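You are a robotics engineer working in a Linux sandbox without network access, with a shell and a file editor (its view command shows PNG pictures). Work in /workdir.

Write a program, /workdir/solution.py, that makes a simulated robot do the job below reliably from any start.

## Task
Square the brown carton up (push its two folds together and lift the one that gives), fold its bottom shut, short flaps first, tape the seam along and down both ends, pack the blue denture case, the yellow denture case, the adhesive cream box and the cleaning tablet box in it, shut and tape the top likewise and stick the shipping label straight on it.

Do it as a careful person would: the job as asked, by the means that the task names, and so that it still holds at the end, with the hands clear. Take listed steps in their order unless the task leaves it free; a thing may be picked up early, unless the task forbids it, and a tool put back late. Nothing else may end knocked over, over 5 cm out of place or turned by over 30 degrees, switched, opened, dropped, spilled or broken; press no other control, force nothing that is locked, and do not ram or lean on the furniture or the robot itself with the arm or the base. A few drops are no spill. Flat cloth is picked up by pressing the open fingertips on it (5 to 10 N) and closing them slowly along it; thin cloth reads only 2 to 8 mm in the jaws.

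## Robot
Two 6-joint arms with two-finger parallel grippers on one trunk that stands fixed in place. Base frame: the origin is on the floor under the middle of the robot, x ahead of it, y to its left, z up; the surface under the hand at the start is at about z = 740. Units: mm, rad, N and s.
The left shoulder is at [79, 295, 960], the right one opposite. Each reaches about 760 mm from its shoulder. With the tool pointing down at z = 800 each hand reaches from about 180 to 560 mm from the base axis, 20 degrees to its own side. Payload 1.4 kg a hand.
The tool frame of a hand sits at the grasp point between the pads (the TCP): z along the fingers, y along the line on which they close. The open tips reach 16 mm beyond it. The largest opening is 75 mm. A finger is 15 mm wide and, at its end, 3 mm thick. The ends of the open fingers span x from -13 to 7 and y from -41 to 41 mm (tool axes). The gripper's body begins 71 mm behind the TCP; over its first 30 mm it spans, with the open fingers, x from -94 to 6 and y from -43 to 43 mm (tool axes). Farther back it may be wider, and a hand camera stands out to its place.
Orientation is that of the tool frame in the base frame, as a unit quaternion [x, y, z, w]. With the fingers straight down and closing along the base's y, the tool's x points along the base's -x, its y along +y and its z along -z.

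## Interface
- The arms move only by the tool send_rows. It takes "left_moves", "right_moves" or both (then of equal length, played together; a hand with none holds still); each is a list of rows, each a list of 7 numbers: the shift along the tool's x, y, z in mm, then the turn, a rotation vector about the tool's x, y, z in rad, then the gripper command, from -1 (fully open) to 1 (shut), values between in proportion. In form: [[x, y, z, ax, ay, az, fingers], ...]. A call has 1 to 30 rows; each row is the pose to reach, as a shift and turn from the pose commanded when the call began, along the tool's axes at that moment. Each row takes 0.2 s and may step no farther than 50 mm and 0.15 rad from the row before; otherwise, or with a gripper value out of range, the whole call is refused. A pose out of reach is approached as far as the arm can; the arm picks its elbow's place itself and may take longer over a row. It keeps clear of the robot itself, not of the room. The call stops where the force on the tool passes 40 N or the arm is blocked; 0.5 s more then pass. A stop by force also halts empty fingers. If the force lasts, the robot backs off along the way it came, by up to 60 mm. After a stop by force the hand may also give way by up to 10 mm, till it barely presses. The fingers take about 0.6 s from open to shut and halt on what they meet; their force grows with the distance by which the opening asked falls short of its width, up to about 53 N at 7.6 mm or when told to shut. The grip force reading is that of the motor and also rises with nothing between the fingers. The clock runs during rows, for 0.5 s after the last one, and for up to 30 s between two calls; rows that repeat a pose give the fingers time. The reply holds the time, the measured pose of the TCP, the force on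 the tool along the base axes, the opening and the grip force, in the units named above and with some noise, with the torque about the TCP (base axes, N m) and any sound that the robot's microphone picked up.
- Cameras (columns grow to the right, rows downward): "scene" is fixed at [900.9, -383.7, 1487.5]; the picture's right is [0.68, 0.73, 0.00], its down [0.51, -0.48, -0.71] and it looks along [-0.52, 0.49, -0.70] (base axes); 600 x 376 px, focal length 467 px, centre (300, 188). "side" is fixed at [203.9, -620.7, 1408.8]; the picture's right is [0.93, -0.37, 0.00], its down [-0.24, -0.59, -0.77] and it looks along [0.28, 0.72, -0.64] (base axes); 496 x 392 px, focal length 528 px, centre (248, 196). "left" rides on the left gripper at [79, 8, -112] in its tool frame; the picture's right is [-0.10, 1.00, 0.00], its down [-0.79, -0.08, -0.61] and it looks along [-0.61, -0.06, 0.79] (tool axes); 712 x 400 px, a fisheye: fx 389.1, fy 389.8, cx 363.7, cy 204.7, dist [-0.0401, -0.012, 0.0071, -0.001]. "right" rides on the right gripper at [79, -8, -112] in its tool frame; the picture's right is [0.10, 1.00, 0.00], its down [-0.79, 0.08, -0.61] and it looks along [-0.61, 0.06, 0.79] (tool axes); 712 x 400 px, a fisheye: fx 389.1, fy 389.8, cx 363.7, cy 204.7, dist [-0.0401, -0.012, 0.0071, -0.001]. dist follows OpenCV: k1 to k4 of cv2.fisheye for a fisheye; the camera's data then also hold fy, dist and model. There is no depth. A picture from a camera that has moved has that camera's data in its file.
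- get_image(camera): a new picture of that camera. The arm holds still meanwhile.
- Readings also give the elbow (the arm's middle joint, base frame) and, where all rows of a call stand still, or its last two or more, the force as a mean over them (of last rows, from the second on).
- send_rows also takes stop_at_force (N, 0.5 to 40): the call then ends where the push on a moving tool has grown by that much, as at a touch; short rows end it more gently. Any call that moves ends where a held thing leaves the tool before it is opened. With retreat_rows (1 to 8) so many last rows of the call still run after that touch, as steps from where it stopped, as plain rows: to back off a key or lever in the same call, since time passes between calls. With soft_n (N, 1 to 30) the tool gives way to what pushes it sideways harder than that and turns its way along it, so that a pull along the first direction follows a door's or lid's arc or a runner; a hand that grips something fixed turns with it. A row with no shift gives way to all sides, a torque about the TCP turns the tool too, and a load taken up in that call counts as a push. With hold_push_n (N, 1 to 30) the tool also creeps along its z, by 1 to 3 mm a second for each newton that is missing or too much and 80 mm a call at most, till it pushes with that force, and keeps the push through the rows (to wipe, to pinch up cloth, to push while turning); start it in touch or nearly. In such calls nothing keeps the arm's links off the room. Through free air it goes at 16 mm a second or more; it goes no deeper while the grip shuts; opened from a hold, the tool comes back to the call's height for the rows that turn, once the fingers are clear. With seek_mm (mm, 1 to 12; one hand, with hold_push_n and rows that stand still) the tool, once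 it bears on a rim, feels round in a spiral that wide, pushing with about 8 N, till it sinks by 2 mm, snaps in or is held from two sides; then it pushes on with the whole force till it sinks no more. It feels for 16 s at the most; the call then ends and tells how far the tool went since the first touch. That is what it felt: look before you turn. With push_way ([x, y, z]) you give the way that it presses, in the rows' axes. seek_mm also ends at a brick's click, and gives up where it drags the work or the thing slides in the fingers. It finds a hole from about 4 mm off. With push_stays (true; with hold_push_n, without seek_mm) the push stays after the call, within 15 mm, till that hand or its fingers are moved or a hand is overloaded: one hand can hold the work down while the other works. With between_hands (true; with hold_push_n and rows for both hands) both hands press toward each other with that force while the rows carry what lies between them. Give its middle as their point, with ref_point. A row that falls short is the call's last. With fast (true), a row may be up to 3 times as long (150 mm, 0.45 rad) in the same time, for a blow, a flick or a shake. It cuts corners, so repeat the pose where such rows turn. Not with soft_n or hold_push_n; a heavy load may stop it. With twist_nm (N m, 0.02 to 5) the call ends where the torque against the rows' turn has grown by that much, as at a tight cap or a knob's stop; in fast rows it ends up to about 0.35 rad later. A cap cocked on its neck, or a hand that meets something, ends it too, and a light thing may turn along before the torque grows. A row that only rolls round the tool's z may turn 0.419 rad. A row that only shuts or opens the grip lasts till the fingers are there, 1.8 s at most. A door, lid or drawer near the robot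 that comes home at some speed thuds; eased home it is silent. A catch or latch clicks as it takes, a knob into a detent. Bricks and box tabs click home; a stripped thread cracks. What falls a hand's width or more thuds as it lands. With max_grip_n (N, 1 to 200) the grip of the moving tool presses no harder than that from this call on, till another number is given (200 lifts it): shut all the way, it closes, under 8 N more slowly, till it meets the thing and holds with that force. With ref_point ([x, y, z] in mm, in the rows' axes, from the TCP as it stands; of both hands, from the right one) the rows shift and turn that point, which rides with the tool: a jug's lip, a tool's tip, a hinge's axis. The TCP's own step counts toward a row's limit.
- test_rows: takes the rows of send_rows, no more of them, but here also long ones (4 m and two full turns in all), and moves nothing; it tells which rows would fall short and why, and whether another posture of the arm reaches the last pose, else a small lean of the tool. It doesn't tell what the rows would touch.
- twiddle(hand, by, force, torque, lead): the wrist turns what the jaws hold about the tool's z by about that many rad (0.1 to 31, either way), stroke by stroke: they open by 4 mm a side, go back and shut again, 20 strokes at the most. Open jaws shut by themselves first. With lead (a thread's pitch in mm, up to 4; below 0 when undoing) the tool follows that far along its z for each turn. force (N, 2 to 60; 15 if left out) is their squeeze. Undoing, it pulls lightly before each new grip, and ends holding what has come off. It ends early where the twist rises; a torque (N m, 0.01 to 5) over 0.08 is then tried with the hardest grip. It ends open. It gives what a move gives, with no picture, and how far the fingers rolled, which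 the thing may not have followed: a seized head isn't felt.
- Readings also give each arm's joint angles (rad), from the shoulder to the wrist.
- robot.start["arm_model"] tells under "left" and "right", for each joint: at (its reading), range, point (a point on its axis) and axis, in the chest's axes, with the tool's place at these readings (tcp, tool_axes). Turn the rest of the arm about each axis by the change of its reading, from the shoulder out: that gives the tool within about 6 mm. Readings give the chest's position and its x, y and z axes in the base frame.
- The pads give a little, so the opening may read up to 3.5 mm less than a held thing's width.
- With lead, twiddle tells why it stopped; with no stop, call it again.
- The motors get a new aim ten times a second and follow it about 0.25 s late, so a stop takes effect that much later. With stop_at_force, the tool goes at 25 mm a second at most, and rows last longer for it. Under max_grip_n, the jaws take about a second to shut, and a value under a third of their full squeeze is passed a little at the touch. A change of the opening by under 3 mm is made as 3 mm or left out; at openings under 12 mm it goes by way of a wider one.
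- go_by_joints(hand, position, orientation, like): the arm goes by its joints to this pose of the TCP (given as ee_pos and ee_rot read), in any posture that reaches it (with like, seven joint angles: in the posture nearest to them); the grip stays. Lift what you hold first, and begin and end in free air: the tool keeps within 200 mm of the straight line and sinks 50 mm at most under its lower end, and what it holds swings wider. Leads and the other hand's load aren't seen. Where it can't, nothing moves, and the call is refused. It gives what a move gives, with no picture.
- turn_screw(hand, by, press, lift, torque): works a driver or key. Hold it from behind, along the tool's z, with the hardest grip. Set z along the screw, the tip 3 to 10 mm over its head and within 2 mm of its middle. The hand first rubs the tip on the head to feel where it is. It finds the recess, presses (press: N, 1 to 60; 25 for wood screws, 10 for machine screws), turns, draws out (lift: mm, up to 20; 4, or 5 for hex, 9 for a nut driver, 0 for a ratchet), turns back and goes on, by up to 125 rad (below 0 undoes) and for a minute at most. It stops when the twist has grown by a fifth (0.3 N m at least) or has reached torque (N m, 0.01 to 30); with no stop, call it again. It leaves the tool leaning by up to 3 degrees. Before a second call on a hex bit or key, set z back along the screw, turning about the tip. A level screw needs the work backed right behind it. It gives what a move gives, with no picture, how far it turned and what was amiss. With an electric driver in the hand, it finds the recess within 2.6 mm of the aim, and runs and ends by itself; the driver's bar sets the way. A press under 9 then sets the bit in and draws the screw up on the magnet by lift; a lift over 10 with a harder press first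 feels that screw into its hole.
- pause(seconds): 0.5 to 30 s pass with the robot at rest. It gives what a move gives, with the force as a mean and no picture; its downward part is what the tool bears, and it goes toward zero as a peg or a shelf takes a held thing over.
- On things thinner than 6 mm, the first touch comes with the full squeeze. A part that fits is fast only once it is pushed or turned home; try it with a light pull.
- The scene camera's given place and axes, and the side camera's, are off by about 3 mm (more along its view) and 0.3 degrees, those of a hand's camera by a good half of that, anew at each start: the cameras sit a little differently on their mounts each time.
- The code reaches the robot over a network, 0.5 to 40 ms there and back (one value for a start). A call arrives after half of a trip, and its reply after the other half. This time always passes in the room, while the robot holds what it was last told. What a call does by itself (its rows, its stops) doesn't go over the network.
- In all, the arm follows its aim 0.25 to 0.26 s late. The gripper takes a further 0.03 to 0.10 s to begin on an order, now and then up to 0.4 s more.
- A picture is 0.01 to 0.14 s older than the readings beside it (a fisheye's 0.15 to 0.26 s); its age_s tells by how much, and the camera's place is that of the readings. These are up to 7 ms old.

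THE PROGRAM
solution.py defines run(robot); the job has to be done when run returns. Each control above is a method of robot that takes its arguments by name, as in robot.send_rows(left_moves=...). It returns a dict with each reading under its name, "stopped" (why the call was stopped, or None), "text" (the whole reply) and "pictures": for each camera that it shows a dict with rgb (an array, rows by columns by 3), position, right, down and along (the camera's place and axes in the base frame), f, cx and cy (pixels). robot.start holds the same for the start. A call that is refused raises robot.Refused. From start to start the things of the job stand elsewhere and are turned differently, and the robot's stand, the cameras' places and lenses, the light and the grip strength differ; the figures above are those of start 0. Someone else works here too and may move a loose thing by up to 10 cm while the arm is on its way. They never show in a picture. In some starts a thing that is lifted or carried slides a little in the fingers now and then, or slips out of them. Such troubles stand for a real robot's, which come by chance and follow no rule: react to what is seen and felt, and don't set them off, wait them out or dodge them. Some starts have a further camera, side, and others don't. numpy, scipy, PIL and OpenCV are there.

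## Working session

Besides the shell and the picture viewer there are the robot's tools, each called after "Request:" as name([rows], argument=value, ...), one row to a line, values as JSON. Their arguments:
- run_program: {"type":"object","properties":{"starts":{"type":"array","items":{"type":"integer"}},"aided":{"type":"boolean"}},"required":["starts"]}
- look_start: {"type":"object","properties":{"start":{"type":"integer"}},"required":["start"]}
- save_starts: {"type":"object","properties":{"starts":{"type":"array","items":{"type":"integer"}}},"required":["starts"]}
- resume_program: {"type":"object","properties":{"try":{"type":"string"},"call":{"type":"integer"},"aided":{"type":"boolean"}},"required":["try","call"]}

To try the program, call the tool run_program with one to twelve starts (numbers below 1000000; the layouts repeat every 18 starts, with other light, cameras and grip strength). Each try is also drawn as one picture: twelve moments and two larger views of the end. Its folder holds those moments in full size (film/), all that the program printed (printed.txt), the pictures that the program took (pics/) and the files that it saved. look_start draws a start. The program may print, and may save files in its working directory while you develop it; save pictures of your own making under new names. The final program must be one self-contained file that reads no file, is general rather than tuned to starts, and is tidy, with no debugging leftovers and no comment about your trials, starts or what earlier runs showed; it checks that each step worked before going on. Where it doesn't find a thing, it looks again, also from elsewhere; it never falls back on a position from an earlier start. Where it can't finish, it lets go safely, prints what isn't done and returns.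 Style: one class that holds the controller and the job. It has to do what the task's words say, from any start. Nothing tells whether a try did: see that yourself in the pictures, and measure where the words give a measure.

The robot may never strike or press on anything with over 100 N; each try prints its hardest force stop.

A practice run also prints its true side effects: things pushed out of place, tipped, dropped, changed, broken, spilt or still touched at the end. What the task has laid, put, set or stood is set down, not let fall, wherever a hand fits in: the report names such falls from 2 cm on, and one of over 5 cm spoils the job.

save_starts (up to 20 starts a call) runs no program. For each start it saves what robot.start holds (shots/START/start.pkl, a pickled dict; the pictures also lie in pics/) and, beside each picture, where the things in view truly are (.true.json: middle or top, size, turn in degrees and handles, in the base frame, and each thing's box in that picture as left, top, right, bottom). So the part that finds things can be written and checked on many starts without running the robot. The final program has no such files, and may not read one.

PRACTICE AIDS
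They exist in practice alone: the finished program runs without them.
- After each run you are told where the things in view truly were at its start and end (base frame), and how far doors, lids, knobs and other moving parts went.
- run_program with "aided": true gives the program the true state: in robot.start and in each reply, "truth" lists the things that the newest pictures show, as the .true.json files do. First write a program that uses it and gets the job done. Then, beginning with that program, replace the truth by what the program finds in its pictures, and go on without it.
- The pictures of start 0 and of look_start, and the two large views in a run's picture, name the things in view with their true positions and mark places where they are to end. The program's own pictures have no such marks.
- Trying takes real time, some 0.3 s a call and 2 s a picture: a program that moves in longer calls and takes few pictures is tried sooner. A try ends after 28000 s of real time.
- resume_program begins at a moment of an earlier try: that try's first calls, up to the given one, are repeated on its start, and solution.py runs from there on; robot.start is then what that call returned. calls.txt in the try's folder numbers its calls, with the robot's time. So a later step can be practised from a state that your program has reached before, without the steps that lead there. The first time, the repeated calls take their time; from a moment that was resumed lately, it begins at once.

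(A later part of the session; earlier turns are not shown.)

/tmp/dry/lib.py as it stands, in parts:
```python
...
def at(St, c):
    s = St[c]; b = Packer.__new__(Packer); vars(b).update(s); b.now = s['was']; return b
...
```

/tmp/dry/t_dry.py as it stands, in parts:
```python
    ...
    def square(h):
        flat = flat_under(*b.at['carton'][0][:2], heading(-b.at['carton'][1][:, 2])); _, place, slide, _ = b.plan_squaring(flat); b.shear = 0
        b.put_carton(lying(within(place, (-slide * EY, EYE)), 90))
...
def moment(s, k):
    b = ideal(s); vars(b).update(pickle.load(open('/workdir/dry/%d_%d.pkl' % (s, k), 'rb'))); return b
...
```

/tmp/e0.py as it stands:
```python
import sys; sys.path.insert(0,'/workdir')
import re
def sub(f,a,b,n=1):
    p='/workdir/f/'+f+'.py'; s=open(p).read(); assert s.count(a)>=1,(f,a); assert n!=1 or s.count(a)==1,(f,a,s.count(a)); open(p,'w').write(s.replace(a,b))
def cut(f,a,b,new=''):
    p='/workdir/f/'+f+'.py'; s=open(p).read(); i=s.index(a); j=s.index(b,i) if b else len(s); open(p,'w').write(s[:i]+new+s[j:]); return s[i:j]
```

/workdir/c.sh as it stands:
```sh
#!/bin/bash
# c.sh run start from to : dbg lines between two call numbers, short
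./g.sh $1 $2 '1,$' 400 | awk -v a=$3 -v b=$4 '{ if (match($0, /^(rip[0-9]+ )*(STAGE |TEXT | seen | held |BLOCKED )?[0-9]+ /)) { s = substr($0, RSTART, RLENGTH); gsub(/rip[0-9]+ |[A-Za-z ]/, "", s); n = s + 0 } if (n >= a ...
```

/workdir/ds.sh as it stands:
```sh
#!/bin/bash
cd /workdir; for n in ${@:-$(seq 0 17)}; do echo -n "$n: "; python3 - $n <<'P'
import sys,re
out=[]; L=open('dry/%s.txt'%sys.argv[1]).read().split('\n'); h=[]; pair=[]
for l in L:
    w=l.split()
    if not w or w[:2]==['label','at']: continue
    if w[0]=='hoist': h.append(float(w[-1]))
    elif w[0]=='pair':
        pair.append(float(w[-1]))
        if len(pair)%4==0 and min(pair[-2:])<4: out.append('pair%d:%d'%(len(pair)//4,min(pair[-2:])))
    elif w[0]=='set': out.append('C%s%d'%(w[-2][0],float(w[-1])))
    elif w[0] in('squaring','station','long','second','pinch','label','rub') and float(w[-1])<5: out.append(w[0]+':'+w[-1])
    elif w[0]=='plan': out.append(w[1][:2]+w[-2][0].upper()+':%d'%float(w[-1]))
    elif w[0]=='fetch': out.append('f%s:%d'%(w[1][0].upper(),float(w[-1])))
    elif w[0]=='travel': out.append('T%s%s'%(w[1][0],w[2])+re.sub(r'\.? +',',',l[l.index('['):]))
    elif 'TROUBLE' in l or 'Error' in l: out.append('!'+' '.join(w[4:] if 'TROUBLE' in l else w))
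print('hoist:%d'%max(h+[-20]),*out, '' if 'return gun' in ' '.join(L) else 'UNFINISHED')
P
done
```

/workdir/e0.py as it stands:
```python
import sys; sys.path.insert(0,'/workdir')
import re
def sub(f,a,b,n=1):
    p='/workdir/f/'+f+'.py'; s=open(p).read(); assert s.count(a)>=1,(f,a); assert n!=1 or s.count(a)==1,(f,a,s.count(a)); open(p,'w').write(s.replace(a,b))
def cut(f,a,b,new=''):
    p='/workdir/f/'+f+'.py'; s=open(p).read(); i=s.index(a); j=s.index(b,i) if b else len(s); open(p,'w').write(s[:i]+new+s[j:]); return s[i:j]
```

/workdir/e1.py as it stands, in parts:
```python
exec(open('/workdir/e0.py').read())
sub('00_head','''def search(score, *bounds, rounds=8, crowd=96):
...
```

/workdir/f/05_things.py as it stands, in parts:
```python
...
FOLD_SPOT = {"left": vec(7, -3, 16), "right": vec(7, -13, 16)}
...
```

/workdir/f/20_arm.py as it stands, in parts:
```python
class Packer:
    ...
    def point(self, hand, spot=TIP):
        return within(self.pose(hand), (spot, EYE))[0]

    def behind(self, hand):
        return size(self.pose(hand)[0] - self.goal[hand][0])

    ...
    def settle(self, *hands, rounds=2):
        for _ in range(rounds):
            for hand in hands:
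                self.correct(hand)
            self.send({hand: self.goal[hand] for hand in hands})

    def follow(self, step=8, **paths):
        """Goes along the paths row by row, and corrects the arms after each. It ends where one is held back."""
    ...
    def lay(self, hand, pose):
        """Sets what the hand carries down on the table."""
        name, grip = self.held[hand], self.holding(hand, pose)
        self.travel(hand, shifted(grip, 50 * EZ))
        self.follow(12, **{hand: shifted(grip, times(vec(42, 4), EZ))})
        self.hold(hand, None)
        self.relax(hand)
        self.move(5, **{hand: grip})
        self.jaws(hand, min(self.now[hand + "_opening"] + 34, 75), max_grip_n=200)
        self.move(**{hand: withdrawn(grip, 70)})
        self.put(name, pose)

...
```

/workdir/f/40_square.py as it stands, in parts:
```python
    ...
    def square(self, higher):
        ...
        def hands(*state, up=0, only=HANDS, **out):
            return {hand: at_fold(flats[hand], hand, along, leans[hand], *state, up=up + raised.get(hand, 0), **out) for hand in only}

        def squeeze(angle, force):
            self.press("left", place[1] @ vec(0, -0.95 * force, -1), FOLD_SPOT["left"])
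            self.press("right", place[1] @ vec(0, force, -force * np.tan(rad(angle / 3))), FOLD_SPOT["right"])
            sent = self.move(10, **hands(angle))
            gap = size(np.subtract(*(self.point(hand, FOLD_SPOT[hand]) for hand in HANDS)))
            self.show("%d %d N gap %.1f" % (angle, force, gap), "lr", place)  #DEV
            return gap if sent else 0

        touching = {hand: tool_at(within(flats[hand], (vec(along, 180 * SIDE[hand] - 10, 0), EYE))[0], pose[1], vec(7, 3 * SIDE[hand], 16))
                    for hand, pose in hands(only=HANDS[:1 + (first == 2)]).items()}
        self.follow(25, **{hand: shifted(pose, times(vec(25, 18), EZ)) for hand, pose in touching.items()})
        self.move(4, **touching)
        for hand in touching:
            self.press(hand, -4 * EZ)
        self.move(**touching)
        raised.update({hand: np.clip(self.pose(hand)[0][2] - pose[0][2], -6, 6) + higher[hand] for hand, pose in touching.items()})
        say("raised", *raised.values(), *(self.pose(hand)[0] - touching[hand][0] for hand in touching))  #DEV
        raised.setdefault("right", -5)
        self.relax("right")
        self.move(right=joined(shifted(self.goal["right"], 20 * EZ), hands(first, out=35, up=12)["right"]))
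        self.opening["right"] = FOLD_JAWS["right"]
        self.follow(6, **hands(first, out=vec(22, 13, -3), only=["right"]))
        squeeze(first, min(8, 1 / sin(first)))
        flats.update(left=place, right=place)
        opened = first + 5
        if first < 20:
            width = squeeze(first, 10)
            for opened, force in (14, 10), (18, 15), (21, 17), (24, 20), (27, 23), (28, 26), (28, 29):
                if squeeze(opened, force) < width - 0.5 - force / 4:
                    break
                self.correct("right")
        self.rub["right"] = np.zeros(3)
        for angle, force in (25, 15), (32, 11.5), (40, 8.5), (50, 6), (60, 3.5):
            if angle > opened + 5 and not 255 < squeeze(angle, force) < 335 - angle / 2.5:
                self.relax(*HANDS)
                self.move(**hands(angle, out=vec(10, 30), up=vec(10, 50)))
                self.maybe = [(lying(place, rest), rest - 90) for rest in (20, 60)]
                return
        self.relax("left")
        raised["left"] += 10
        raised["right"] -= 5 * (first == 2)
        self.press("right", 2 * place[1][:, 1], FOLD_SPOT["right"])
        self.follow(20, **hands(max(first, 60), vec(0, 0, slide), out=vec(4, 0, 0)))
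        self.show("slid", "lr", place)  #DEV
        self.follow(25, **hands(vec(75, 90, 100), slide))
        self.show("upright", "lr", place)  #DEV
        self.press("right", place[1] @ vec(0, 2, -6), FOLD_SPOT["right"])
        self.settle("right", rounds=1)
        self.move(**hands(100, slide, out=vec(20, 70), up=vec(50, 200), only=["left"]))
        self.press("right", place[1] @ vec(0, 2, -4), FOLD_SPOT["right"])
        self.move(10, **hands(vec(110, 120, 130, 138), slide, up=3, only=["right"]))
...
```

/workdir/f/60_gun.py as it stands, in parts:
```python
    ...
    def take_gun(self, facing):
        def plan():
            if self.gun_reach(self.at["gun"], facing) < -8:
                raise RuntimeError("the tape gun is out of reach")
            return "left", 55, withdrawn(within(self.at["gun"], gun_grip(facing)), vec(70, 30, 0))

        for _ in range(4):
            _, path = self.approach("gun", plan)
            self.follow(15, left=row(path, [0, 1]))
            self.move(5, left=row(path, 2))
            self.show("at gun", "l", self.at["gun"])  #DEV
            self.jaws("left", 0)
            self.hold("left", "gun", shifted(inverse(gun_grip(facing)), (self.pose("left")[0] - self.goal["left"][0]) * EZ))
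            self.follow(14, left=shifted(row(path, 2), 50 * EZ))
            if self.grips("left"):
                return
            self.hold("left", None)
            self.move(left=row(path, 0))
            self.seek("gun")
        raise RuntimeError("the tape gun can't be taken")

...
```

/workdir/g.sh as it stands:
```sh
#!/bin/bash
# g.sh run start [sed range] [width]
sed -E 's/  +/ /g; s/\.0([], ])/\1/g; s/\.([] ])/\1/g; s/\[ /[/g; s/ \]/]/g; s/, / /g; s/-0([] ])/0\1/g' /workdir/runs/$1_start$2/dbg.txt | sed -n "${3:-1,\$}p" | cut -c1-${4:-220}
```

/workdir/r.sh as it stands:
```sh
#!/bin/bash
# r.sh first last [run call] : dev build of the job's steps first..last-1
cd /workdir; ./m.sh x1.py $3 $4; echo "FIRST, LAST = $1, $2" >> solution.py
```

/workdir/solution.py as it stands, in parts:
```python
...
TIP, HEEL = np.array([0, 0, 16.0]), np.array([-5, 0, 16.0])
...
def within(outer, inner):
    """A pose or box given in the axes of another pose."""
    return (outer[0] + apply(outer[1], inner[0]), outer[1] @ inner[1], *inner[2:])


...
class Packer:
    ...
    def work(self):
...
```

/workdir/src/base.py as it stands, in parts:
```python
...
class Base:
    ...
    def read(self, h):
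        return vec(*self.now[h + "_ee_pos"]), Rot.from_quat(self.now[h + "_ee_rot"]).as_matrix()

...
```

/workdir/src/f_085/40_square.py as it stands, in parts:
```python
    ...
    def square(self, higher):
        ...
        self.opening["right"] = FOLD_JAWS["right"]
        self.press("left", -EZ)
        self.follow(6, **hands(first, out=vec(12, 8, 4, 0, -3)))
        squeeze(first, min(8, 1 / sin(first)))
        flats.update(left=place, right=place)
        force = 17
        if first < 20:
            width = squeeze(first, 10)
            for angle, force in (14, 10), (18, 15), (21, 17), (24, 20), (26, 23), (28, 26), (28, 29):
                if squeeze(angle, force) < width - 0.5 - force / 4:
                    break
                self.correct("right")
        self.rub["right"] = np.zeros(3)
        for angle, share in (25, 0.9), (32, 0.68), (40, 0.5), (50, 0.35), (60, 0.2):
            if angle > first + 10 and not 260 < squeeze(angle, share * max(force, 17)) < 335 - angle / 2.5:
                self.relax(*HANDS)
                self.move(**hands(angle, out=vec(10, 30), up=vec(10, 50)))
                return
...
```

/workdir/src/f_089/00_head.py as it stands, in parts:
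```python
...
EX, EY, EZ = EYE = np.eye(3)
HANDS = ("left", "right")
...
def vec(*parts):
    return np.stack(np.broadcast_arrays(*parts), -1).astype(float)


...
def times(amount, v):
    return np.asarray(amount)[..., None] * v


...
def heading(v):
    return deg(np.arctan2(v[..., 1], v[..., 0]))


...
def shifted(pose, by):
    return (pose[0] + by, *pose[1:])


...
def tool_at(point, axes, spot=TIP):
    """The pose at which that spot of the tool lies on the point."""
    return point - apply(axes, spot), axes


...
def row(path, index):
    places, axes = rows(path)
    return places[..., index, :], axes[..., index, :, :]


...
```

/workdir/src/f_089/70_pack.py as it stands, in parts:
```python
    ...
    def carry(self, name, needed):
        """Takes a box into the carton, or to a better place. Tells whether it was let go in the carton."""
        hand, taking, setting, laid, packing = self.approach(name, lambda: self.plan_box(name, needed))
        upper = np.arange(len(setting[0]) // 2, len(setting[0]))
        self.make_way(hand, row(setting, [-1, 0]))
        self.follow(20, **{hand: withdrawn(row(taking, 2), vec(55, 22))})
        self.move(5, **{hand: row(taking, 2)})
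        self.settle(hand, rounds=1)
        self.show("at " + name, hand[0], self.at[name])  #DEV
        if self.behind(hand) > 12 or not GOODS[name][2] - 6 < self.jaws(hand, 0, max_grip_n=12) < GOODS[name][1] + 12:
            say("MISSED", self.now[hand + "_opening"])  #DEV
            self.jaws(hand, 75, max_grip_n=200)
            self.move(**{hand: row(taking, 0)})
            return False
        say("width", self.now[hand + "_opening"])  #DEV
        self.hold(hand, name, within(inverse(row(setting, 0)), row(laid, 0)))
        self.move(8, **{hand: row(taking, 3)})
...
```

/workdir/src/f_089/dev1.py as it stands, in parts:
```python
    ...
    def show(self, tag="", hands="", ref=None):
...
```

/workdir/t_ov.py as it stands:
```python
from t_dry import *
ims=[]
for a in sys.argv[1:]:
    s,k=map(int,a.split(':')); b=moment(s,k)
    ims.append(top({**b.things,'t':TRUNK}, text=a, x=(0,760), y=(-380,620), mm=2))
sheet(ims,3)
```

```bash
cd /workdir && ./c.sh 089 86 305 372 210; ./c.sh 089 83 516 600 200 | grep -v "seen.*carton"; ./c.sh 089 83 659 735 200 | grep -v "seen.*carton"
```

```text
 seen 309 carton q93 [387 72 858] 9 err [0 0 1] [0 0 0] shear -1.7 +0 flaps [88 51 87 34] [-4 2 -7 1]
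STAGE 309 507s hold
313 down bbf=36 Fbf=50 lbf=87 lw=88 rbf=86 [389 73 901] -171 |r [11 21 126] e [2 -1 4] 1 F [1 1 0]
316 down bbf=52 Fbf=50 Ftf=1 lbf=87 rbf=87 [377 82 901] -170 |r [1 49 108] e [-1 0 -2] 1 F [-1 0 -1]
319 down bbf=50 Fbf=51 lbf=87 rbf=87 [377 80 901] -170 |r [1 45 99] e [-4 7 16] 2 F [1 0 -4]
BLOCKED 320 26.0
320 down bbf=50 Fbf=51 lbf=87 rbf=87 [377 80 901] -170 |r [2 44 99] e [-5 11 24] 4 F [2 -1 -6]
322 hold bbf=81 btf=10 Fbf=85 [-9 -81 -1] |r [5 25 56] e [-2 -5 -15] 4 F [1 -1 -8]
 seen 328 carton q94 [381 63 858] 9 err [2 1 1] [0 0 1] shear -0.6 +0 flaps [89 85 89 82] [1 5 1 6]
STAGE 328 522s take gun
 seen 332 gun q94 [-0.6 1.4 0.7]
337 at gun bbf=81 Fbf=85 [282 -194 89] |l [-44 -14 -23] e [0 3 0] 0 F [-1 0 2]
STAGE 342 543s tape
 held 350 0.4 q58 0 q91 true x 0.5 roller -0.6
 seen 350 carton q89 [381 62 858] 9 err [1 1 1] [0 0 0] shear -0.6 +0 flaps [89 85 89 82] [1 5 1 6]
351 tape bbf=81 btf=10 Fbf=85 [-1 -73 -1] |l [-133 -1 69] e [2 -1 -1] 0 F [0 0 -1]
354 tape bbf=81 btf=10 Fbf=85 [-1 -73 -1] |l [-122 1 11] e [0 1 -1] 0 F [-1 2 1]
355 tape bbf=81 btf=10 Fbf=85 [-1 -73 -1] |l [-114 3 9] e [-3 3 -3] 1 F [0 2 2]
r 356 tape bbf=83 btf=6 Fbf=87 [5 -74 0] |l [-106 -2 12] e [4 -2 0] 1 F [4 2 0]
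359 tape bbf=83 btf=6 Fbf=87 [5 -74 0] |l [-106 1 41] e [4 1 -1] 1 F [3 4 3]
360 tape bbf=83 btf=6 Fbf=87 [5 -74 0] |l [-108 0 43] e [3 0 1] 1 F [-1 1 1]
361 tape bbf=83 btf=6 Fbf=87 [5 -74 0] |l [-120 1 47] e [-2 1 -1] 0 F [0 0 0]
363 tape bbf=83 btf=6 Fbf=87 [5 -74 0] |l [-115 0 70] e [-3 0 -3] 1 F [0 1 0]
365 tape bbf=83 btf=6 Fbf=87 [5 -74 0] |l [-85 1 73] e [1 1 0] 0 F [0 0 -1]
366 tape bbf=83 btf=6 Fbf=87 [5 -74 0] |l [-79 -3 72] e [5 -3 8] 2 F [0 -1 -2]
r 367 tape bbf=88 btf=6 [5 -74 0] |l [-82 0 64] e [2 0 1] 0 F [0 -2 -7]
r r 372 tape btf=6 [5 -75 0] |l [-38 1 64] e [2 1 1] 0 F [1 -1 -8]
STAGE 516 785s yellow denture case
plan yellow denture case left -1.4
STAGE 516 785s the carton doesn't get to its place
set [415.8 47.7 38.9] left 25.0
521 gripped btf=-15 Ftf=-14 [416 39 748] 19 |l [391 113 873] e [-1 -1 -1] 0 F [0 0 0]
524 set btf=-15 Ftf=-14 [414 48 748] 39 |l [364 109 872] e [-2 0 -2] 1 F [1 0 0]
plan yellow denture case left -0.9
fetch left 6.7
 seen 536 yellow q93 [2.7 -0.8 -2.1]
541 at yellow denture case btf=-15 [414 48 748] 39 |l [-11 -2 0] e [-1 -2 -1] 0 F [0 1 0]
width 62.9
TEXT 544 stopped in row 14 (left hand): the held thing left the tool; the commanded pose is now the measured one
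549 down btf=-15 Ftf=-14 [414 48 748] 39 |l [301 158 -13] e [1 0 13] 0 F [0 -1 -3]
 item [-22.2 9.1 -5.8] 0
 in [-64.5 -9.1 7] q0
 seen 567 yellow q92 [2.4 -0.2 1.2]
 inside []
STAGE 567 886s yellow denture case
plan yellow denture case left 10.4
 seen 571 yellow q71 [2.1 -2.9 0.2]
576 at yellow denture case btf=-15 Ftf=-14 [414 48 748] 39 |l [-1 0 5] e [-1 0 -1] 0 F [0 0 0]
width 57.8
586 down btf=-15 [414 48 748] 39 |l [-29 -28 2] e [1 -1 4] 1 F [0 0 1]
 item [-1.7 1 7] 19
 in [-32.9 -29.1 -4.3] q40
 inside [-33 -29 -26] [0]
STAGE 597 950s blue denture case
plan blue denture case left -14.5
plan blue denture case left -14.5
fetch left 10.2
 seen 600 blue d q95 [1.7 -1.2 0.7]
 in [61.3 21.9 87] q87
 inside [-33 -29 -26] [56 22 -26] [0 0]
STAGE 659 1070s cleaning tablet box
plan cleaning tablet box right -19.8
STAGE 659 1070s the carton doesn't get to its place
set [401 108.5 22.1] left 25.0
664 gripped btf=-15 Ftf=-14 [415 48 748] 39 |l [365 109 873] e [-1 0 -1] 0 F [0 0 0]
667 set btf=-15 Ftf=-14 [398 107 748] 22 |l [370 181 873] e [-1 -1 -1] 0 F [0 1 1]
plan cleaning tablet box left -4.3
fetch left 12.0
 seen 679 cleani q96 [1.4 -8.9 -1.6]
684 at cleaning tablet box btf=-15 [398 106 748] 22 |l [1 3 -7] e [1 3 -12] 1 F [0 0 1]
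MISSED 75.0
 in [-76.1 -33.5 -31.2] q0
 seen 700 cleani q97 [3 0.2 0.2]
 inside [-33 -30 -26] [55 21 -26] [0 0]
STAGE 700 1138s cleaning tablet box
plan cleaning tablet box left -2.6
plan cleaning tablet box left -2.6
fetch left 12.0
 seen 703 cleani q96 [1.1 -8.2 -1.6]
708 at cleaning tablet box btf=-15 [398 106 748] 22 |l [0 -3 4] e [0 -3 -1] 1 F [0 1 0]
width 44.3
714 down btf=-15 Ftf=-14 [398 106 748] 22 |l [185 32 -23] e [0 1 4] 0 F [0 0 1]
 item [1.9 8 12] 1
 in [-76.1 -33.5 -34] q0
 seen 732 cleani q90 [2.6 -0.3 0.4]
 inside [-32 -30 -26] [56 22 -26] [0 0]
STAGE 732 1201s cleaning tablet box
plan cleaning tablet box left 12.0
```

```bash
cd /workdir && cat > e.py <<'E'
exec(open('/workdir/e0.py').read())
sub('40_square', '''        touching = {hand: tool_at(''', '''        def opened():
            _, across, up = np.subtract(*(self.point(hand, FOLD_SPOT[hand]) for hand in HANDS)) @ place[1]
            return heading(vec(across - 190, -up))

        touching = {hand: tool_at(''')
sub('40_square', '''        opened = first + 5
''', '')
sub('40_square', '''            for opened, force in (14, 10)''', '''            for angle, force in (14, 10)''')
sub('40_square', '''if squeeze(opened, force) <''', '''if squeeze(angle, force) <''')
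sub('40_square', '''if angle > opened + 5 and not''', '''if angle > min(opened() + 3, 59) and not''')
sub('40_square', '''hands(max(first, 60), vec(0, 0, slide)''', '''hands(np.clip(opened() - 3, 60, 75), vec(0, 0, slide)''')
sub('70_pack', '''        self.settle(hand, rounds=1)
        self.show("at " + name''', '''        for near in 0, 5, 8:
            self.settle(hand, rounds=int(self.behind(hand) > near))
        self.show("at " + name''')
E
python3 e.py; grep -h -A8 " 14 10 N gap" runs/089_start*/dbg.txt | grep -E "gap|slid" | awk '{printf "%s/%s:%s ", $2,$3,$7; if ($2=="slid") print $3}' ; sleep 420; ./ds.sh 12 7 15 6
```

```text
14/10:lw=2 18/15:lw=19 25/15:lw=29 32/11:lw=39 40/8:lw=50 50/6:lw=62 60/3:lw=67 slid/lw=61:-97 lw=61
14/10:lw=2 18/15:lw=20 25/15:lw=29 32/11:lw=39 40/8:lw=48 50/6:lw=60 60/3:lw=65 slid/lw=60:-86 lw=60
14/10:lw=2 18/15:lw=17 25/15:lw=25 32/11:lw=37 40/8:lw=49 50/6:lw=61 60/3:lw=65 slid/lw=60:-93 lw=60
14/10:lw=2 18/15:lw=2 21/17:lw=2 24/20:lw=25 32/11:lw=32 40/8:lw=41 50/6:lw=53 60/3:lw=63 slid/lw=59:-79 lw=59
14/10:lw=2 18/15:lw=17 25/15:lw=25 32/11:lw=36 40/8:lw=48 50/6:lw=62 60/3:lw=67 slid/lw=61:-87 lw=61
14/10:lw=2 18/15:lw=19 25/15:lw=29 32/11:lw=40 40/8:lw=49 50/6:lw=59 60/3:lw=64 slid/lw=60:-85 lw=60
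14/10:lw=2 18/15:lw=17 25/15:lw=31 32/11:lw=51 40/8:lw=61 50/6:lw=61 60/3:lw=62 slid/lw=61:-69 lw=61
14/10:lw=2 18/15:lw=20 25/15:lw=31 32/11:lw=39 40/8:lw=50 50/6:lw=62 60/3:lw=66 slid/lw=61:-85 lw=61
14/10:lw=2 18/15:lw=17 21/17:lw=27 32/11:lw=40 40/8:lw=51 50/6:lw=63 60/3:lw=68 slid/lw=61:-97 lw=61
14/10:lw=2 18/15:lw=20 25/15:lw=32 32/11:lw=46 40/8:lw=59 50/6:lw=69 60/3:lw=72 slid/lw=70:-105 lw=70
12: hoist:-4 squaring:-24.7 Tl-7[-7,-9,-9.] Cl0 Tl-8[25,-9,-9.] pinch:-16.6 Tl-2[42,-8,-8.] Tr-5[46,-5,-5.] pinch:-1.2 clL:12 yeL:11 blL:11 adR:10 Cl25 Tl-7[36,-9,-9.] Tl-8[-7,-9,-9.] 
7: hoist:16 Tl-3[-3,-9,-9.] Tl-16[15,5,23.] Cr21 pair2:-6 Tl-11[26,-9,-9.] pinch:3.8 clR:12 blL:-20 Cl24 blL:-20 fL:11 blL:11 yeL:-55 yeL:-55 fL:0 Tl-30[17,11,18.] yeR:11 adR:12 Cl25 Tl-12[54,-9,-9.] Tl-3[-6,-9,-9.] 
15: hoist:-12 squaring:-35.2 Tl-2[-6,-9,-9.] Cr21 Tl-7[52,-9,-9.] yeL:11 blL:5 clR:2 Cl25 clR:12 adR:12 Cl25 Tl-6[54,-9,-9.] Tl-1[-7,-9,-9.] 
6: hoist:0 Tl-2[-5,-9,-9.] Cr20 Tl-6[52,-9,-9.] clR:12 blL:11 yeL:10 adR:12 Cl25 Tl-9[53,-9,-9.] Tl-2[-6,-9,-9.] 
```

```bash
cd /workdir && cat > e.py <<'E'
exec(open('/workdir/e0.py').read())
sub('60_gun', 'self.follow(14, left=shifted(row(path, 2), 50 * EZ))', 'self.follow(18, left=shifted(row(path, 2), 70 * EZ))')
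sub('20_arm', '''shifted(grip, 50 * EZ))
        self.follow(12, **{hand: shifted(grip, times(vec(42, 4), EZ))})''', '''shifted(grip, 70 * EZ))
        self.follow(15, **{hand: shifted(grip, times(vec(62, 4), EZ))})''')
E
python3 e.py; ./r.sh 0 11; grep -E "squaring|hoist|pinch|station|^   |rub|^label|^set" dry/{12,15,6,7}.txt | cut -c1-150; python3 t_ov.py 15:1 15:3 12:3 12:5 12:6 12:7
```

```text
dry/12.txt:squaring [ -3.3  26.7  -7.4 152.5   6.4 -29.3  34.   21. ] -24.7
dry/12.txt:hoist left 1 [ 50.3 -22.2 -38.1  85.8  16.9] -4.7
dry/12.txt:station [373.  223.2  30.6   2.9] 8.4
dry/12.txt:    [19.4  9.7  9.3 35. ]
dry/12.txt:set [373.  223.2  30.6] left -0.4
dry/12.txt:station [354.7 212.7  26.8   7.1] 18.4
dry/12.txt:    [22.1 15.4 15.5 35. ]
dry/12.txt:pinch 26.8 [387.8 224.4  27.4  44.8 158.   45.8  93.2] -16.6
dry/12.txt:    -7.3 -6.9 143.7 14.4 -1.8
dry/12.txt:pinch 27.4 [349.2 240.   23.2  54.3 149.9  51.4  99.9] -1.2
dry/12.txt:    11.7 11.3 143.1 17.1 -5.1
dry/12.txt:     item [-386.2 -116.9 -782. ] 0
dry/12.txt:     in [-28.  34.   0.] q60
dry/12.txt:     item [-384.2  -53.9 -783. ] 0
dry/12.txt:     in [-28. -29.   0.] q60
dry/12.txt:     item [-468.5 -102.9 -783. ] 0
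dry/12.txt:     in [53.  0. 90.] q60
dry/12.txt:     item [-398.5  -82.1 -811.3] 0
dry/12.txt:     in [-17.   0.  90.] q60
dry/12.txt:station [390.2 184.5  22.2   4. ] 17.2
dry/12.txt:    [ 8.8 30.2  9.1 35. ]
dry/12.txt:set [390.2 184.5  22.2] left 25.0
dry/12.txt:station [389.8 185.   22.1   4.3] 17.2
dry/12.txt:    [ 9.3 29.8  9.1 35. ]
dry/12.txt:label [ 9.6 31.3 31.4  0.6] 12.1
dry/12.txt:   label at [0. 0. 0.] q60
dry/12.txt:rub [ -0.   -0.  -39.1] 25.0
dry/12.txt:rub [ 0.   0.  19.8] 25.0
dry/12.txt:   label at [0. 0. 0.] q60
dry/15.txt:squaring [ 20.   26.4  -0.  109.2   6.3 -26.4  20.1  20. ] -35.2
dry/15.txt:hoist left 1 [ 51.2 -38.5  -1.5 105.6  -4.3] -12.0
dry/15.txt:hoist right -1 [48.4 36.4 -4.2 94.6 -0.2] -12.3
dry/15.txt:station [357.   19.9  21.4   4.8] 54.0
dry/15.txt:    [29.8 35.  29.7 35. ]
dry/15.txt:set [357.   19.9  21.4] right 21.6
dry/15.txt:station [360.1  15.7  25.9   4.3] 63.3
dry/15.txt:    [35. 35. 35. 35.]
dry/15.txt:pinch 25.9 [380.2  50.1  26.2  55.2 154.   50.9 107.5] 34.3
dry/15.txt:pinch 26.2 [344.2 -27.9  10.   59.  155.5  46.9 116.4] 20.0
dry/15.txt:     item [-302.8  116.1 -783. ] 0
dry/15.txt:     in [-28. -29.   0.] q60
dry/15.txt:     item [-387.1   67.4 -783. ] 0
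dry/15.txt:     in [53.  0. 90.] q60
dry/15.txt:set [339.3  47.   39.1] left 25.0
dry/15.txt:     item [-260.   143.6 -782. ] 0
dry/15.txt:     in [-28.  34.   0.] q60
dry/15.txt:     item [-275.9  180.1 -805. ] 0
dry/15.txt:     in [-17.   0.  90.] q60
dry/15.txt:station [404.2  22.4  28.2   0.7] 68.1
dry/15.txt:    [35. 35. 35. 35.]
dry/15.txt:set [404.2  22.4  28.2] left 25.0
dry/15.txt:station [403.2  49.2  28.1   2. ] 67.1
dry/15.txt:    [35. 35. 35. 35.]
dry/15.txt:label [23.6 36.6 20.  -0.7] 11.6
dry/15.txt:   label at [0. 0. 0.] q60
dry/15.txt:rub [ 0.1  0.  -6.9] 25.0
dry/15.txt:rub [ 0.  -0.  11.4] 25.0
dry/15.txt:   label at [0. 0. 0.] q60
dry/6.txt:squaring [  1.4  14.1   0.   96.5  14.4 -24.8  20.8  20.2] 7.0
dry/6.txt:hoist left -1 [ 52.  -37.2  12.3  85.1 -20. ] -10.0
dry/6.txt:hoist left 1 [ 47.  -10.5  -0.3  85.  -36.2] -8.8
dry/6.txt:hoist right -1 [45.1 53.4  0.1 89.3 -2.8] 0.0
dry/6.txt:station [356.8  70.6  28.3   0. ] 58.2
dry/6.txt:    [28.9 34.4 28.8 35. ]
dry/6.txt:set [356.8  70.6  28.3] right 20.1
dry/6.txt:station [355.1  70.2  28.2   0. ] 58.1
dry/6.txt:    [28.6 35.  28.7 35. ]
dry/6.txt:pinch 28.2 [385.5  63.4  24.4  57.8 156.6  46.8 108.4] 31.5
dry/6.txt:pinch 24.4 [372.1  53.7  24.   58.4 160.7  48.2 114.3] 33.5
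dry/6.txt:     item [-328.7   68.6 -782. ] 0
dry/6.txt:     in [-28.  34.   0.] q60
dry/6.txt:     item [-414.7   82.6 -783. ] 0
dry/6.txt:     in [53.  0. 90.] q60
dry/6.txt:     item [-331.7  131.6 -783. ] 0
dry/6.txt:     in [-28. -29.   0.] q60
dry/6.txt:     item [-344.7  104.3 -806.5] 0
dry/6.txt:     in [-17.   0.  90.] q60
dry/6.txt:station [407.6  66.1  27.4   0.7] 67.6
dry/6.txt:    [35. 35. 35. 35.]
dry/6.txt:set [407.6  66.1  27.4] left 25.0
dry/6.txt:station [407.6  66.1  27.4   0.7] 67.6
dry/6.txt:    [35. 35. 35. 35.]
dry/6.txt:label [28.9 35.   0.   0.1] 14.2
dry/6.txt:   label at [0. 0. 0.] q60
dry/6.txt:rub [ 0. -0. 20.] 25.0
dry/6.txt:rub [  0.    0.  -33.2] 25.0
dry/6.txt:   label at [0. 0. 0.] q60
dry/7.txt:squaring [  0.3   0.   -0.2 109.8  17.1 -22.2  19.6  20.1] 13.6
dry/7.txt:hoist left 1 [ 21.4 -48.    0.3  98.8 -21.7] 16.3
dry/7.txt:hoist right -1 [ 29.8  55.    8.   85.  -40. ] 1.6
dry/7.txt:hoist right 1 [ 20.1  35.7 -10.9  85.  -39. ] -3.1
dry/7.txt:station [ 426.7 -106.6   20.     7. ] 41.1
dry/7.txt:    [33.4 31.4 31.2 35. ]
dry/7.txt:set [ 426.7 -106.6   20. ] right 21.5
dry/7.txt:station [430.7 -61.8  16.4  10.3] 49.0
dry/7.txt:    [35. 35. 35. 35.]
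dry/7.txt:pinch 16.4 [429.5  16.9   0.4  51.2 104.5  46.  124.7] 3.8
dry/7.txt:    6.7 51.1 143.4 16.7 -4.8
dry/7.txt:pinch 0.4 [408.6  12.4  -0.3  44.5 127.8  58.6 131.5] 30.6
dry/7.txt:     item [-376.3  -48.7 -782. ] 0
dry/7.txt:     in [-28.  34.   0.] q60
dry/7.txt:set [428.9   2.4  31.6] left 24.9
dry/7.txt:     item [-619.7    9.2 -761.6] 0
dry/7.txt:     in [53.  0. 90.] q60
dry/7.txt:     item [-419.5  202.9 -783. ] 0
dry/7.txt:     in [53.  0. 90.] q60
dry/7.txt:     item [-229.   385.  -761.7] 0
dry/7.txt:     in [-28. -29.   0.] q60
dry/7.txt:     item [-335.   251.9 -783. ] 0
dry/7.txt:     in [-28. -29.   0.] q60
dry/7.txt:     item [-349.5  220.3 -809.3] 0
dry/7.txt:     in [-17.   0.  90.] q60
dry/7.txt:station [434.5 -36.9  22.8   0. ] 62.4
dry/7.txt:    [35. 35. 35. 35.]
dry/7.txt:set [434.5 -36.9  22.8] left 25.0
dry/7.txt:station [436.9  -3.5  22.1   0.8] 64.8
dry/7.txt:    [35. 35. 35. 35.]
dry/7.txt:label [25.1 35.   0.2 -1. ] 14.9
dry/7.txt:   label at [0. 0. 0.] q60
dry/7.txt:rub [ 2.8 -2.3 50.2] 23.8
dry/7.txt:rub [ 0.5  0.1 40.9] 24.8
dry/7.txt:   label at [0. 0. 0.] q60
```

View /workdir/v/a.png

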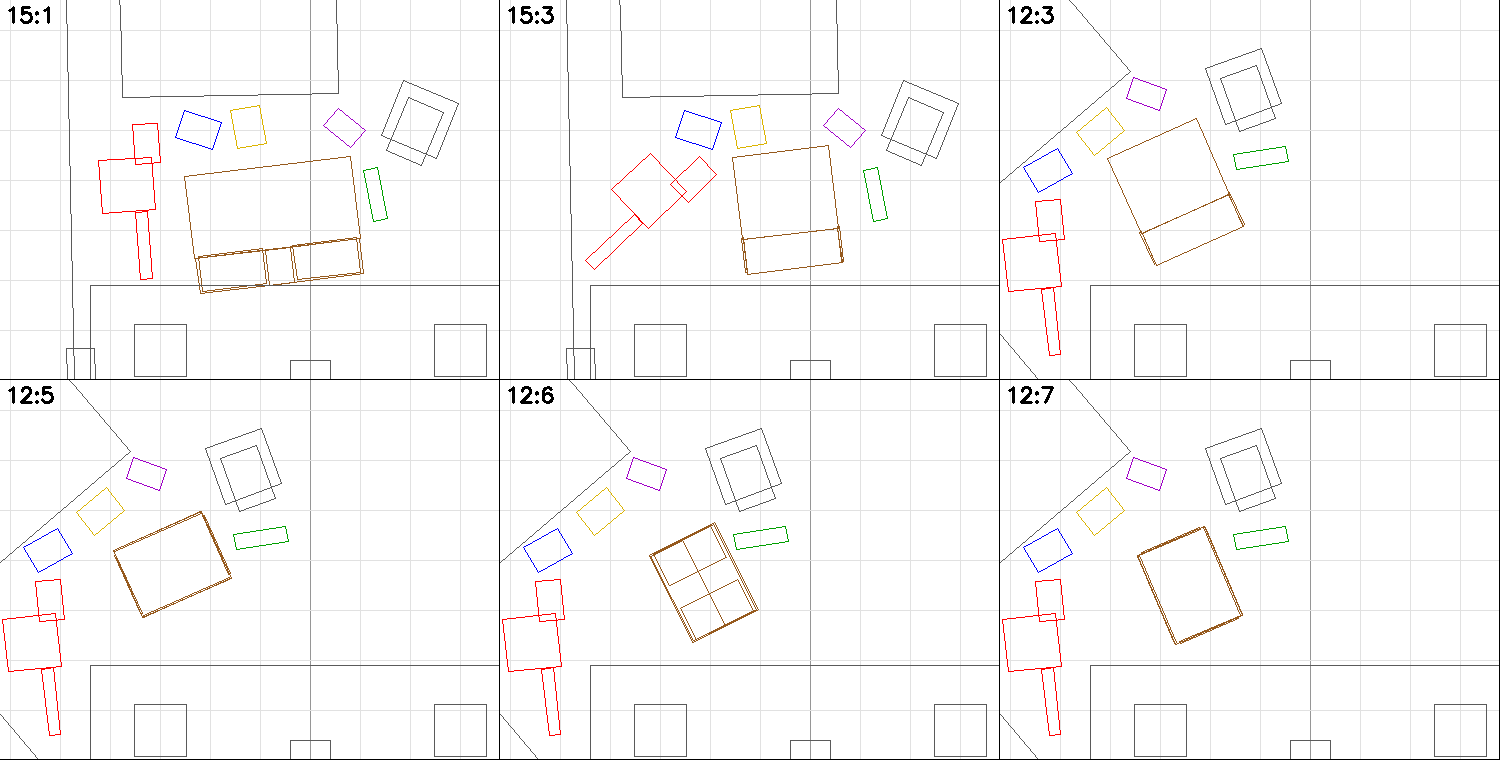

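```bash
cd /workdir && ./ds.sh 2 8; cat > t_x.py <<'E'
from t_dry import *
b=moment(5,1); del b.square; b.point=lambda hand, spot=TIP: within(b.goal[hand], (spot, EYE))[0]
b.show=lambda tag,*a: print(tag, end='; ')
b.square({"left":0,"right":0}); print(b.at['carton'][0])
b=moment(5,9); S.FIRST,S.LAST=9,11; b.work()
b=moment(5,7); S.FIRST,S.LAST=7,9; b.work()
E
python3 t_x.py | cut -c1-250 | grep -v "item\| in \|pair"; cp -r f src/f_090; tail -1 solution.py
```

```text
2: hoist:8 squaring:3.3 Tl-2[-4,-9,-9.] Cr21 Tl-7[52,-9,-9.] blL:6 yeL:5 Cl25 yeL:10 clR:11 adR:12 UNFINISHED
8: hoist:6 Tl-2[-4,-9,-9.] Cr20 Tl-9[53,-9,-9.] clL:11 blL:10 yeL:10 UNFINISHED
squaring [ -5.    0.   -8.6 109.8  25.  -22.   19.8  20.1] 7.2
own [-0.7 10. ] [-0.7 10. ]
raised -3.4 -4.8 [-2.8 -0.8 -3.4] [-4.1  0.3 -4.8]
2 8 N gap 329.9; 2 10 N gap 329.9; 14 10 N gap 327.6; 18 15 N gap 326.0; 21 17 N gap 324.6; 25 15 N gap 322.3; 32 11 N gap 317.5; 40 8 N gap 310.5; 50 6 N gap 299.7; 60 3 N gap 286.8; slid; upright; over; [390.9  80.8 813.5]
STAGE 0 863s label
label [26.3 35.  -0.1  0.5] 14.7
   label at [0. 0. 0.] q60
rub [ 0.   0.  40.1] 25.0
rub [  0.   -0.  -34.2] 25.0
   label at [0. 0. 0.] q60
STAGE 0 969s return gun
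STAGE 0 1000s END
STAGE 0 386s the long flaps don't stay out
STAGE 0 408s blue denture case
plan blue denture case left 11.4
width 31.0
  inside [-341.  134. -791.] [0]
STAGE 0 449s cleaning tablet box
plan cleaning tablet box right 7.3
width 31.0
  inside [-341.  134. -791.] [-341.  134. -791.] [0, 0]
STAGE 0 484s yellow denture case
plan yellow denture case left -10.8
STAGE 0 484s the carton doesn't get to its place
set [352.5   2.7  38.4] left 25.0
plan yellow denture case left 0.4
fetch left 11.0
width 31.0
  inside [-278.  217. -791.] [-278.  217. -791.] [0, 0]
STAGE 0 536s yellow denture case
plan yellow denture case left 11.3
width 31.0
  inside [-278.  217. -791.] [-278.  217. -791.] [-278.  217. -791.] [0, 0, 0]
STAGE 0 575s adhesive cream box
plan adhesive cream box right 12.0
width 31.0
  inside [-278.  217. -791.] [-278.  217. -791.] [-278.  217. -791.] [-278.  217. -791.] [0, 0, 0, 0]
STAGE 0 616s the long flaps don't stay folded
STAGE 0 616s the short flaps don't stay folded
station [402.4  43.5  28.    0. ] 69.3
    [35. 35. 35. 35.]
STAGE 0 616s the carton doesn't get to its place
set [402.4  43.5  28. ] left 25.0
STAGE 0 674s long flaps
station [402.4  43.5  28.    0. ] 69.3
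    [35. 35. 35. 35.]
long [ 69.2 -74.3 -28.1   4.   22. ] 13.9
second [  0.   14.1 -23.   82.8 -10.3  -2.3] 13.1
STAGE 0 735s hold
STAGE 0 754s take gun
STAGE 0 769s tape
  held 0 0.0 q60 0.0 q60 true x -1.4 roller 0.0
TAPED rrrrrrrrr / rrrrrrrrrrrrr / rrrrrrrrrrrrrrrrrrrrrrr / rrrrrrrrr / rrrrrrr
STAGE 0 860s END
FIRST, LAST = 0, 11
```

Request:
run_program(starts=[102,97,90,91,92,93,99,100,103,105,120,107], aided=true)

```text
start 102: the program ran to its end; ended at 976 s after 674 calls; force stops 1, the hardest at 40 N; side effects: none; picture: runs/090_start102/film.png
truly, at the start (base frame, mm): brown carton middle [288.0, 381.0, 742.0], turned -59.0 degrees; blue denture case middle [419.0, 524.0, 758.0], turned -60.0 degrees; brown carton inside top [252.0, 359.0, 813.0], turned -59.0 degrees; yellow denture case middle [497.0, 419.0, 758.0], turned -50.0 degrees; adhesive cream box middle [444.0, 98.0, 752.0], turned -81.0 degrees; cleaning tablet box middle [572.0, 327.0, 757.0], turned 71.0 degrees; shipping label middle [563.0, 124.0, 815.0], turned -70.0 degrees; red tape gun middle [197.0, 561.0, 769.0], turned 45.0 degrees; brown carton left wall middle [275.0, 402.0, 748.0], turned to 2.0 degrees (shut 90.0, open 0.0); brown carton left bottom flap middle [206.0, 361.0, 748.0], turned to 0.0 degrees (shut 90.0, open 0.0); brown carton left top flap middle [343.0, 444.0, 748.0], turned to 0.0 degrees (shut 90.0, open 0.0); brown carton front bottom flap middle [216.0, 337.0, 742.0], turned to 0.0 degrees (shut 90.0, open 0.0); brown carton front top flap middle [359.0, 424.0, 742.0], turned to 0.0 degrees (shut 90.0, open 0.0); door lever middle [-189.0, 413.0, 1021.0], turned to -0.0 degrees (shut 0.0, open 40.0); brown carton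 back wall middle [360.0, 261.0, 751.0], turned to 178.0 degrees (shut 90.0, open 0.0); brown carton back bottom flap middle [289.0, 218.0, 751.0], turned to 0.0 degrees (shut 90.0, open 0.0)
truly, at the end (base frame, mm): brown carton middle [320.0, 272.0, 859.0], turned -151.0 degrees; blue denture case middle [430.0, 544.0, 758.0], turned -45.0 degrees; brown carton inside top [355.0, 209.0, 901.0], turned -151.0 degrees; yellow denture case middle [502.0, 423.0, 758.0], turned -57.0 degrees; adhesive cream box middle [444.0, 97.0, 752.0], turned -81.0 degrees; cleaning tablet box middle [572.0, 327.0, 757.0], turned 71.0 degrees; shipping label middle [563.0, 124.0, 815.0], turned -70.0 degrees; red tape gun middle [201.0, 570.0, 769.0], turned 46.0 degrees; brown carton right bottom flap middle [301.0, 180.0, 903.0], turned to 90.0 degrees (shut 90.0, open 0.0); brown carton front bottom flap middle [338.0, 241.0, 907.0], turned to 90.3 degrees (shut 90.0, open 0.0); brown carton right wall middle [270.0, 162.0, 859.0], turned to 89.8 degrees (shut 90.0, open 0.0); brown carton back bottom flap middle [372.0, 177.0, 907.0], turned to 89.7 degrees (shut 90.0, open 0.0); brown carton left bottom flap middle [409.0, 239.0, 903.0], turned to 90.0 degrees (shut 90.0, open 0.0); brown carton right top flap middle [270.0, 163.0, 779.0], turned to -0.1 degrees (shut 90.0, open 0.0); brown carton back wall middle [389.0, 146.0, 859.0], turned to 90.2 degrees (shut 90.0, open 0.0); brown carton front top flap middle [321.0, 272.0, 775.0], turned to 0.9 degrees (shut 90.0, open 0.0)
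truly, parts that move: brown carton left wall turns from 90 (shut) to 0 (open) degrees: 2 at the start, 2 to 135 on the way, 89.8 at the end; brown carton left bottom flap turns from 90 (shut) to 0 (open) degrees: 0 at the start, 0 to 128.1 on the way, 90 at the end; brown carton left top flap turns from 90 (shut) to 0 (open) degrees: 0 at the start, 0 to 1 on the way, 1 at the end; brown carton front bottom flap turns from 90 (shut) to 0 (open) degrees: 0 at the start, -41.5 to 90.3 on the way, 90.3 at the end; brown carton front top flap turns from 90 (shut) to 0 (open) degrees: 0 at the start, -1.7 to 2 on the way, 0.9 at the end; door lever turns from 0 (shut) to 40 (open) degrees: -0 at the start, -0 to -0 on the way, -0 at the end; brown carton back wall turns from 90 (shut) to 0 (open) degrees: 178 at the start, 45 to 178 on the way, 90.2 at the end; brown carton back bottom flap turns from 90 (shut) to 0 (open) degrees: 0 at the start, -42.1 to 89.7 on the way, 89.7 at the end
Not done, as the left arm is stopped on its way: turning it over, packing it, shutting and taping its top, sticking the label on

start 97: the program ran to its end; ended at 1669 s after 1157 calls; force stops 0; side effects: none; picture: runs/090_start97/film.png
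truly, at the start (base frame, mm): blue denture case middle [660.0, 177.0, 758.0], turned 103.0 degrees; brown carton inside top [397.0, 88.0, 813.0], turned -77.0 degrees; yellow denture case middle [657.0, -69.0, 758.0], turned -80.0 degrees; adhesive cream box middle [512.0, -220.0, 752.0], turned -176.0 degrees; cleaning tablet box middle [394.0, -278.0, 757.0], turned -178.0 degrees; shipping label middle [666.0, -229.0, 815.0], turned -113.0 degrees; brown carton left bottom flap middle [355.0, 103.0, 748.0], turned to 0.0 degrees (shut 90.0, open 0.0); brown carton left wall middle [432.0, 122.0, 748.0], turned to 2.0 degrees (shut 90.0, open 0.0); brown carton front bottom flap middle [357.0, 78.0, 742.0], turned to 0.0 degrees (shut 90.0, open 0.0); brown carton left top flap middle [510.0, 140.0, 748.0], turned to 0.0 degrees (shut 90.0, open 0.0); brown carton front top flap middle [520.0, 116.0, 742.0], turned to 0.0 degrees (shut 90.0, open 0.0); red tape gun middle [519.0, 323.0, 769.0], turned 3.0 degrees; brown carton back bottom flap middle [388.0, -58.0, 751.0], turned to 0.0 degrees (shut 90.0, open 0.0); brown carton back wall middle [470.0, -39.0, 751.0], turned to 178.0 degrees (shut 90.0, open 0.0); brown carton right bottom flap middle [398.0, -82.0, 744.0], turned to -0.0 degrees (shut 90.0, open 0.0); brown carton right wall middle [476.0, -64.0, 744.0], turned to 2.0 degrees (shut 90.0, open 0.0)
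truly, at the end (base frame, mm): brown carton middle [430.0, 43.0, 790.0], turned 15.0 degrees; shipping label middle [444.0, -27.0, 840.0], turned -77.0 degrees; brown carton front top flap middle [439.0, 9.0, 838.0], turned to 90.2 degrees (shut 90.0, open 0.0); brown carton right top flap middle [508.0, -10.0, 834.0], turned to 89.9 degrees (shut 90.0, open 0.0); red tape gun middle [520.0, 323.0, 769.0], turned 1.0 degrees; brown carton left top flap middle [390.0, -42.0, 834.0], turned to 89.9 degrees (shut 90.0, open 0.0); brown carton right wall middle [542.0, 0.0, 790.0], turned to 89.9 degrees (shut 90.0, open 0.0); brown carton back top flap middle [458.0, -61.0, 838.0], turned to 90.1 degrees (shut 90.0, open 0.0); brown carton left wall middle [355.0, -52.0, 790.0], turned to 89.9 degrees (shut 90.0, open 0.0); brown carton back wall middle [468.0, -95.0, 790.0], turned to 90.1 degrees (shut 90.0, open 0.0); door lever middle [148.0, 471.0, 1021.0], turned to -0.0 degrees (shut 0.0, open 40.0); carton leaflet middle [820.0, 106.0, 873.0], turned -92.0 degrees
truly, parts that move: brown carton left bottom flap turns from 90 (shut) to 0 (open) degrees: 0 at the start, -1.5 to 123.2 on the way, 89.7 at the end; brown carton left wall turns from 90 (shut) to 0 (open) degrees: 2 at the start, 2 to 135 on the way, 89.9 at the end; brown carton front bottom flap turns from 90 (shut) to 0 (open) degrees: 0 at the start, -41.2 to 90.3 on the way, 89.9 at the end; brown carton left top flap turns from 90 (shut) to 0 (open) degrees: 0 at the start, 0 to 121 on the way, 89.9 at the end; brown carton front top flap turns from 90 (shut) to 0 (open) degrees: 0 at the start, -40.1 to 90.3 on the way, 90.2 at the end; brown carton back bottom flap turns from 90 (shut) to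 0 (open) degrees: 0 at the start, -40.5 to 90 on the way, 90 at the end; brown carton back wall turns from 90 (shut) to 0 (open) degrees: 178 at the start, 45 to 178 on the way, 90.1 at the end; brown carton right bottom flap turns from 90 (shut) to 0 (open) degrees: -0 at the start, -4.6 to 125.4 on the way, 89.7 at the end

start 90: the program ran to its end; ended at 1743 s after 1162 calls; force stops 0; side effects: none; picture: runs/090_start90/film.png
truly, at the start (base frame, mm): blue denture case middle [627.0, 194.0, 758.0], turned 95.0 degrees; brown carton inside top [423.0, 158.0, 813.0], turned -91.0 degrees; yellow denture case middle [643.0, 62.0, 758.0], turned -94.0 degrees; adhesive cream box middle [455.0, -221.0, 752.0], turned 178.0 degrees; cleaning tablet box middle [374.0, -121.0, 757.0], turned -22.0 degrees; shipping label middle [571.0, -196.0, 815.0], turned -91.0 degrees; brown carton left bottom flap middle [386.0, 184.0, 748.0], turned to 0.0 degrees (shut 90.0, open 0.0); brown carton front bottom flap middle [381.0, 159.0, 742.0], turned to 0.0 degrees (shut 90.0, open 0.0); brown carton left wall middle [466.0, 182.0, 748.0], turned to 2.0 degrees (shut 90.0, open 0.0); brown carton back bottom flap middle [378.0, 19.0, 751.0], turned to 0.0 degrees (shut 90.0, open 0.0); brown carton left top flap middle [546.0, 180.0, 748.0], turned to 0.0 degrees (shut 90.0, open 0.0); brown carton front top flap middle [549.0, 154.0, 742.0], turned to 0.0 degrees (shut 90.0, open 0.0); red tape gun middle [514.0, 368.0, 769.0], turned 4.0 degrees; brown carton back wall middle [462.0, 17.0, 751.0], turned to 178.0 degrees (shut 90.0, open 0.0); brown carton right wall middle [461.0, -9.0, 744.0], turned to 2.0 degrees (shut 90.0, open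 0.0); brown carton back top flap middle [545.0, 15.0, 751.0], turned to 0.0 degrees (shut 90.0, open 0.0)
truly, at the end (base frame, mm): brown carton middle [390.0, 105.0, 790.0], turned 27.0 degrees; shipping label middle [422.0, 38.0, 840.0], turned -64.0 degrees; brown carton front top flap middle [406.0, 73.0, 838.0], turned to 90.2 degrees (shut 90.0, open 0.0); brown carton right top flap middle [477.0, 68.0, 834.0], turned to 89.9 degrees (shut 90.0, open 0.0); brown carton right wall middle [509.0, 84.0, 790.0], turned to 89.8 degrees (shut 90.0, open 0.0); brown carton back top flap middle [439.0, 8.0, 838.0], turned to 90.0 degrees (shut 90.0, open 0.0); red tape gun middle [521.0, 369.0, 769.0], turned 4.0 degrees; brown carton left top flap middle [368.0, 13.0, 834.0], turned to 89.9 degrees (shut 90.0, open 0.0); brown carton back wall middle [455.0, -23.0, 790.0], turned to 90.2 degrees (shut 90.0, open 0.0); brown carton left wall middle [336.0, -3.0, 790.0], turned to 89.8 degrees (shut 90.0, open 0.0); door lever middle [117.0, 522.0, 1021.0], turned to -0.0 degrees (shut 0.0, open 40.0); carton leaflet middle [794.0, 148.0, 873.0], turned -91.0 degrees
truly, parts that move: brown carton left bottom flap turns from 90 (shut) to 0 (open) degrees: 0 at the start, 0 to 124.9 on the way, 89.7 at the end; brown carton front bottom flap turns from 90 (shut) to 0 (open) degrees: 0 at the start, -41 to 90.3 on the way, 90.2 at the end; brown carton left wall turns from 90 (shut) to 0 (open) degrees: 2 at the start, 2 to 135 on the way, 89.8 at the end; brown carton back bottom flap turns from 90 (shut) to 0 (open) degrees: 0 at the start, -40.6 to 90 on the way, 90 at the end; brown carton left top flap turns from 90 (shut) to 0 (open) degrees: 0 at the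 start, 0 to 122.2 on the way, 89.9 at the end; brown carton front top flap turns from 90 (shut) to 0 (open) degrees: 0 at the start, -40.3 to 90.3 on the way, 90.2 at the end; brown carton back wall turns from 90 (shut) to 0 (open) degrees: 178 at the start, 45 to 178 on the way, 90.2 at the end; brown carton right wall turns from 90 (shut) to 0 (open) degrees: 2 at the start, 2 to 135 on the way, 89.8 at the end

start 91: the program ran to its end; ended at 1503 s after 1022 calls; force stops 0; side effects: pk gun is still touched; picture: runs/090_start91/film.png
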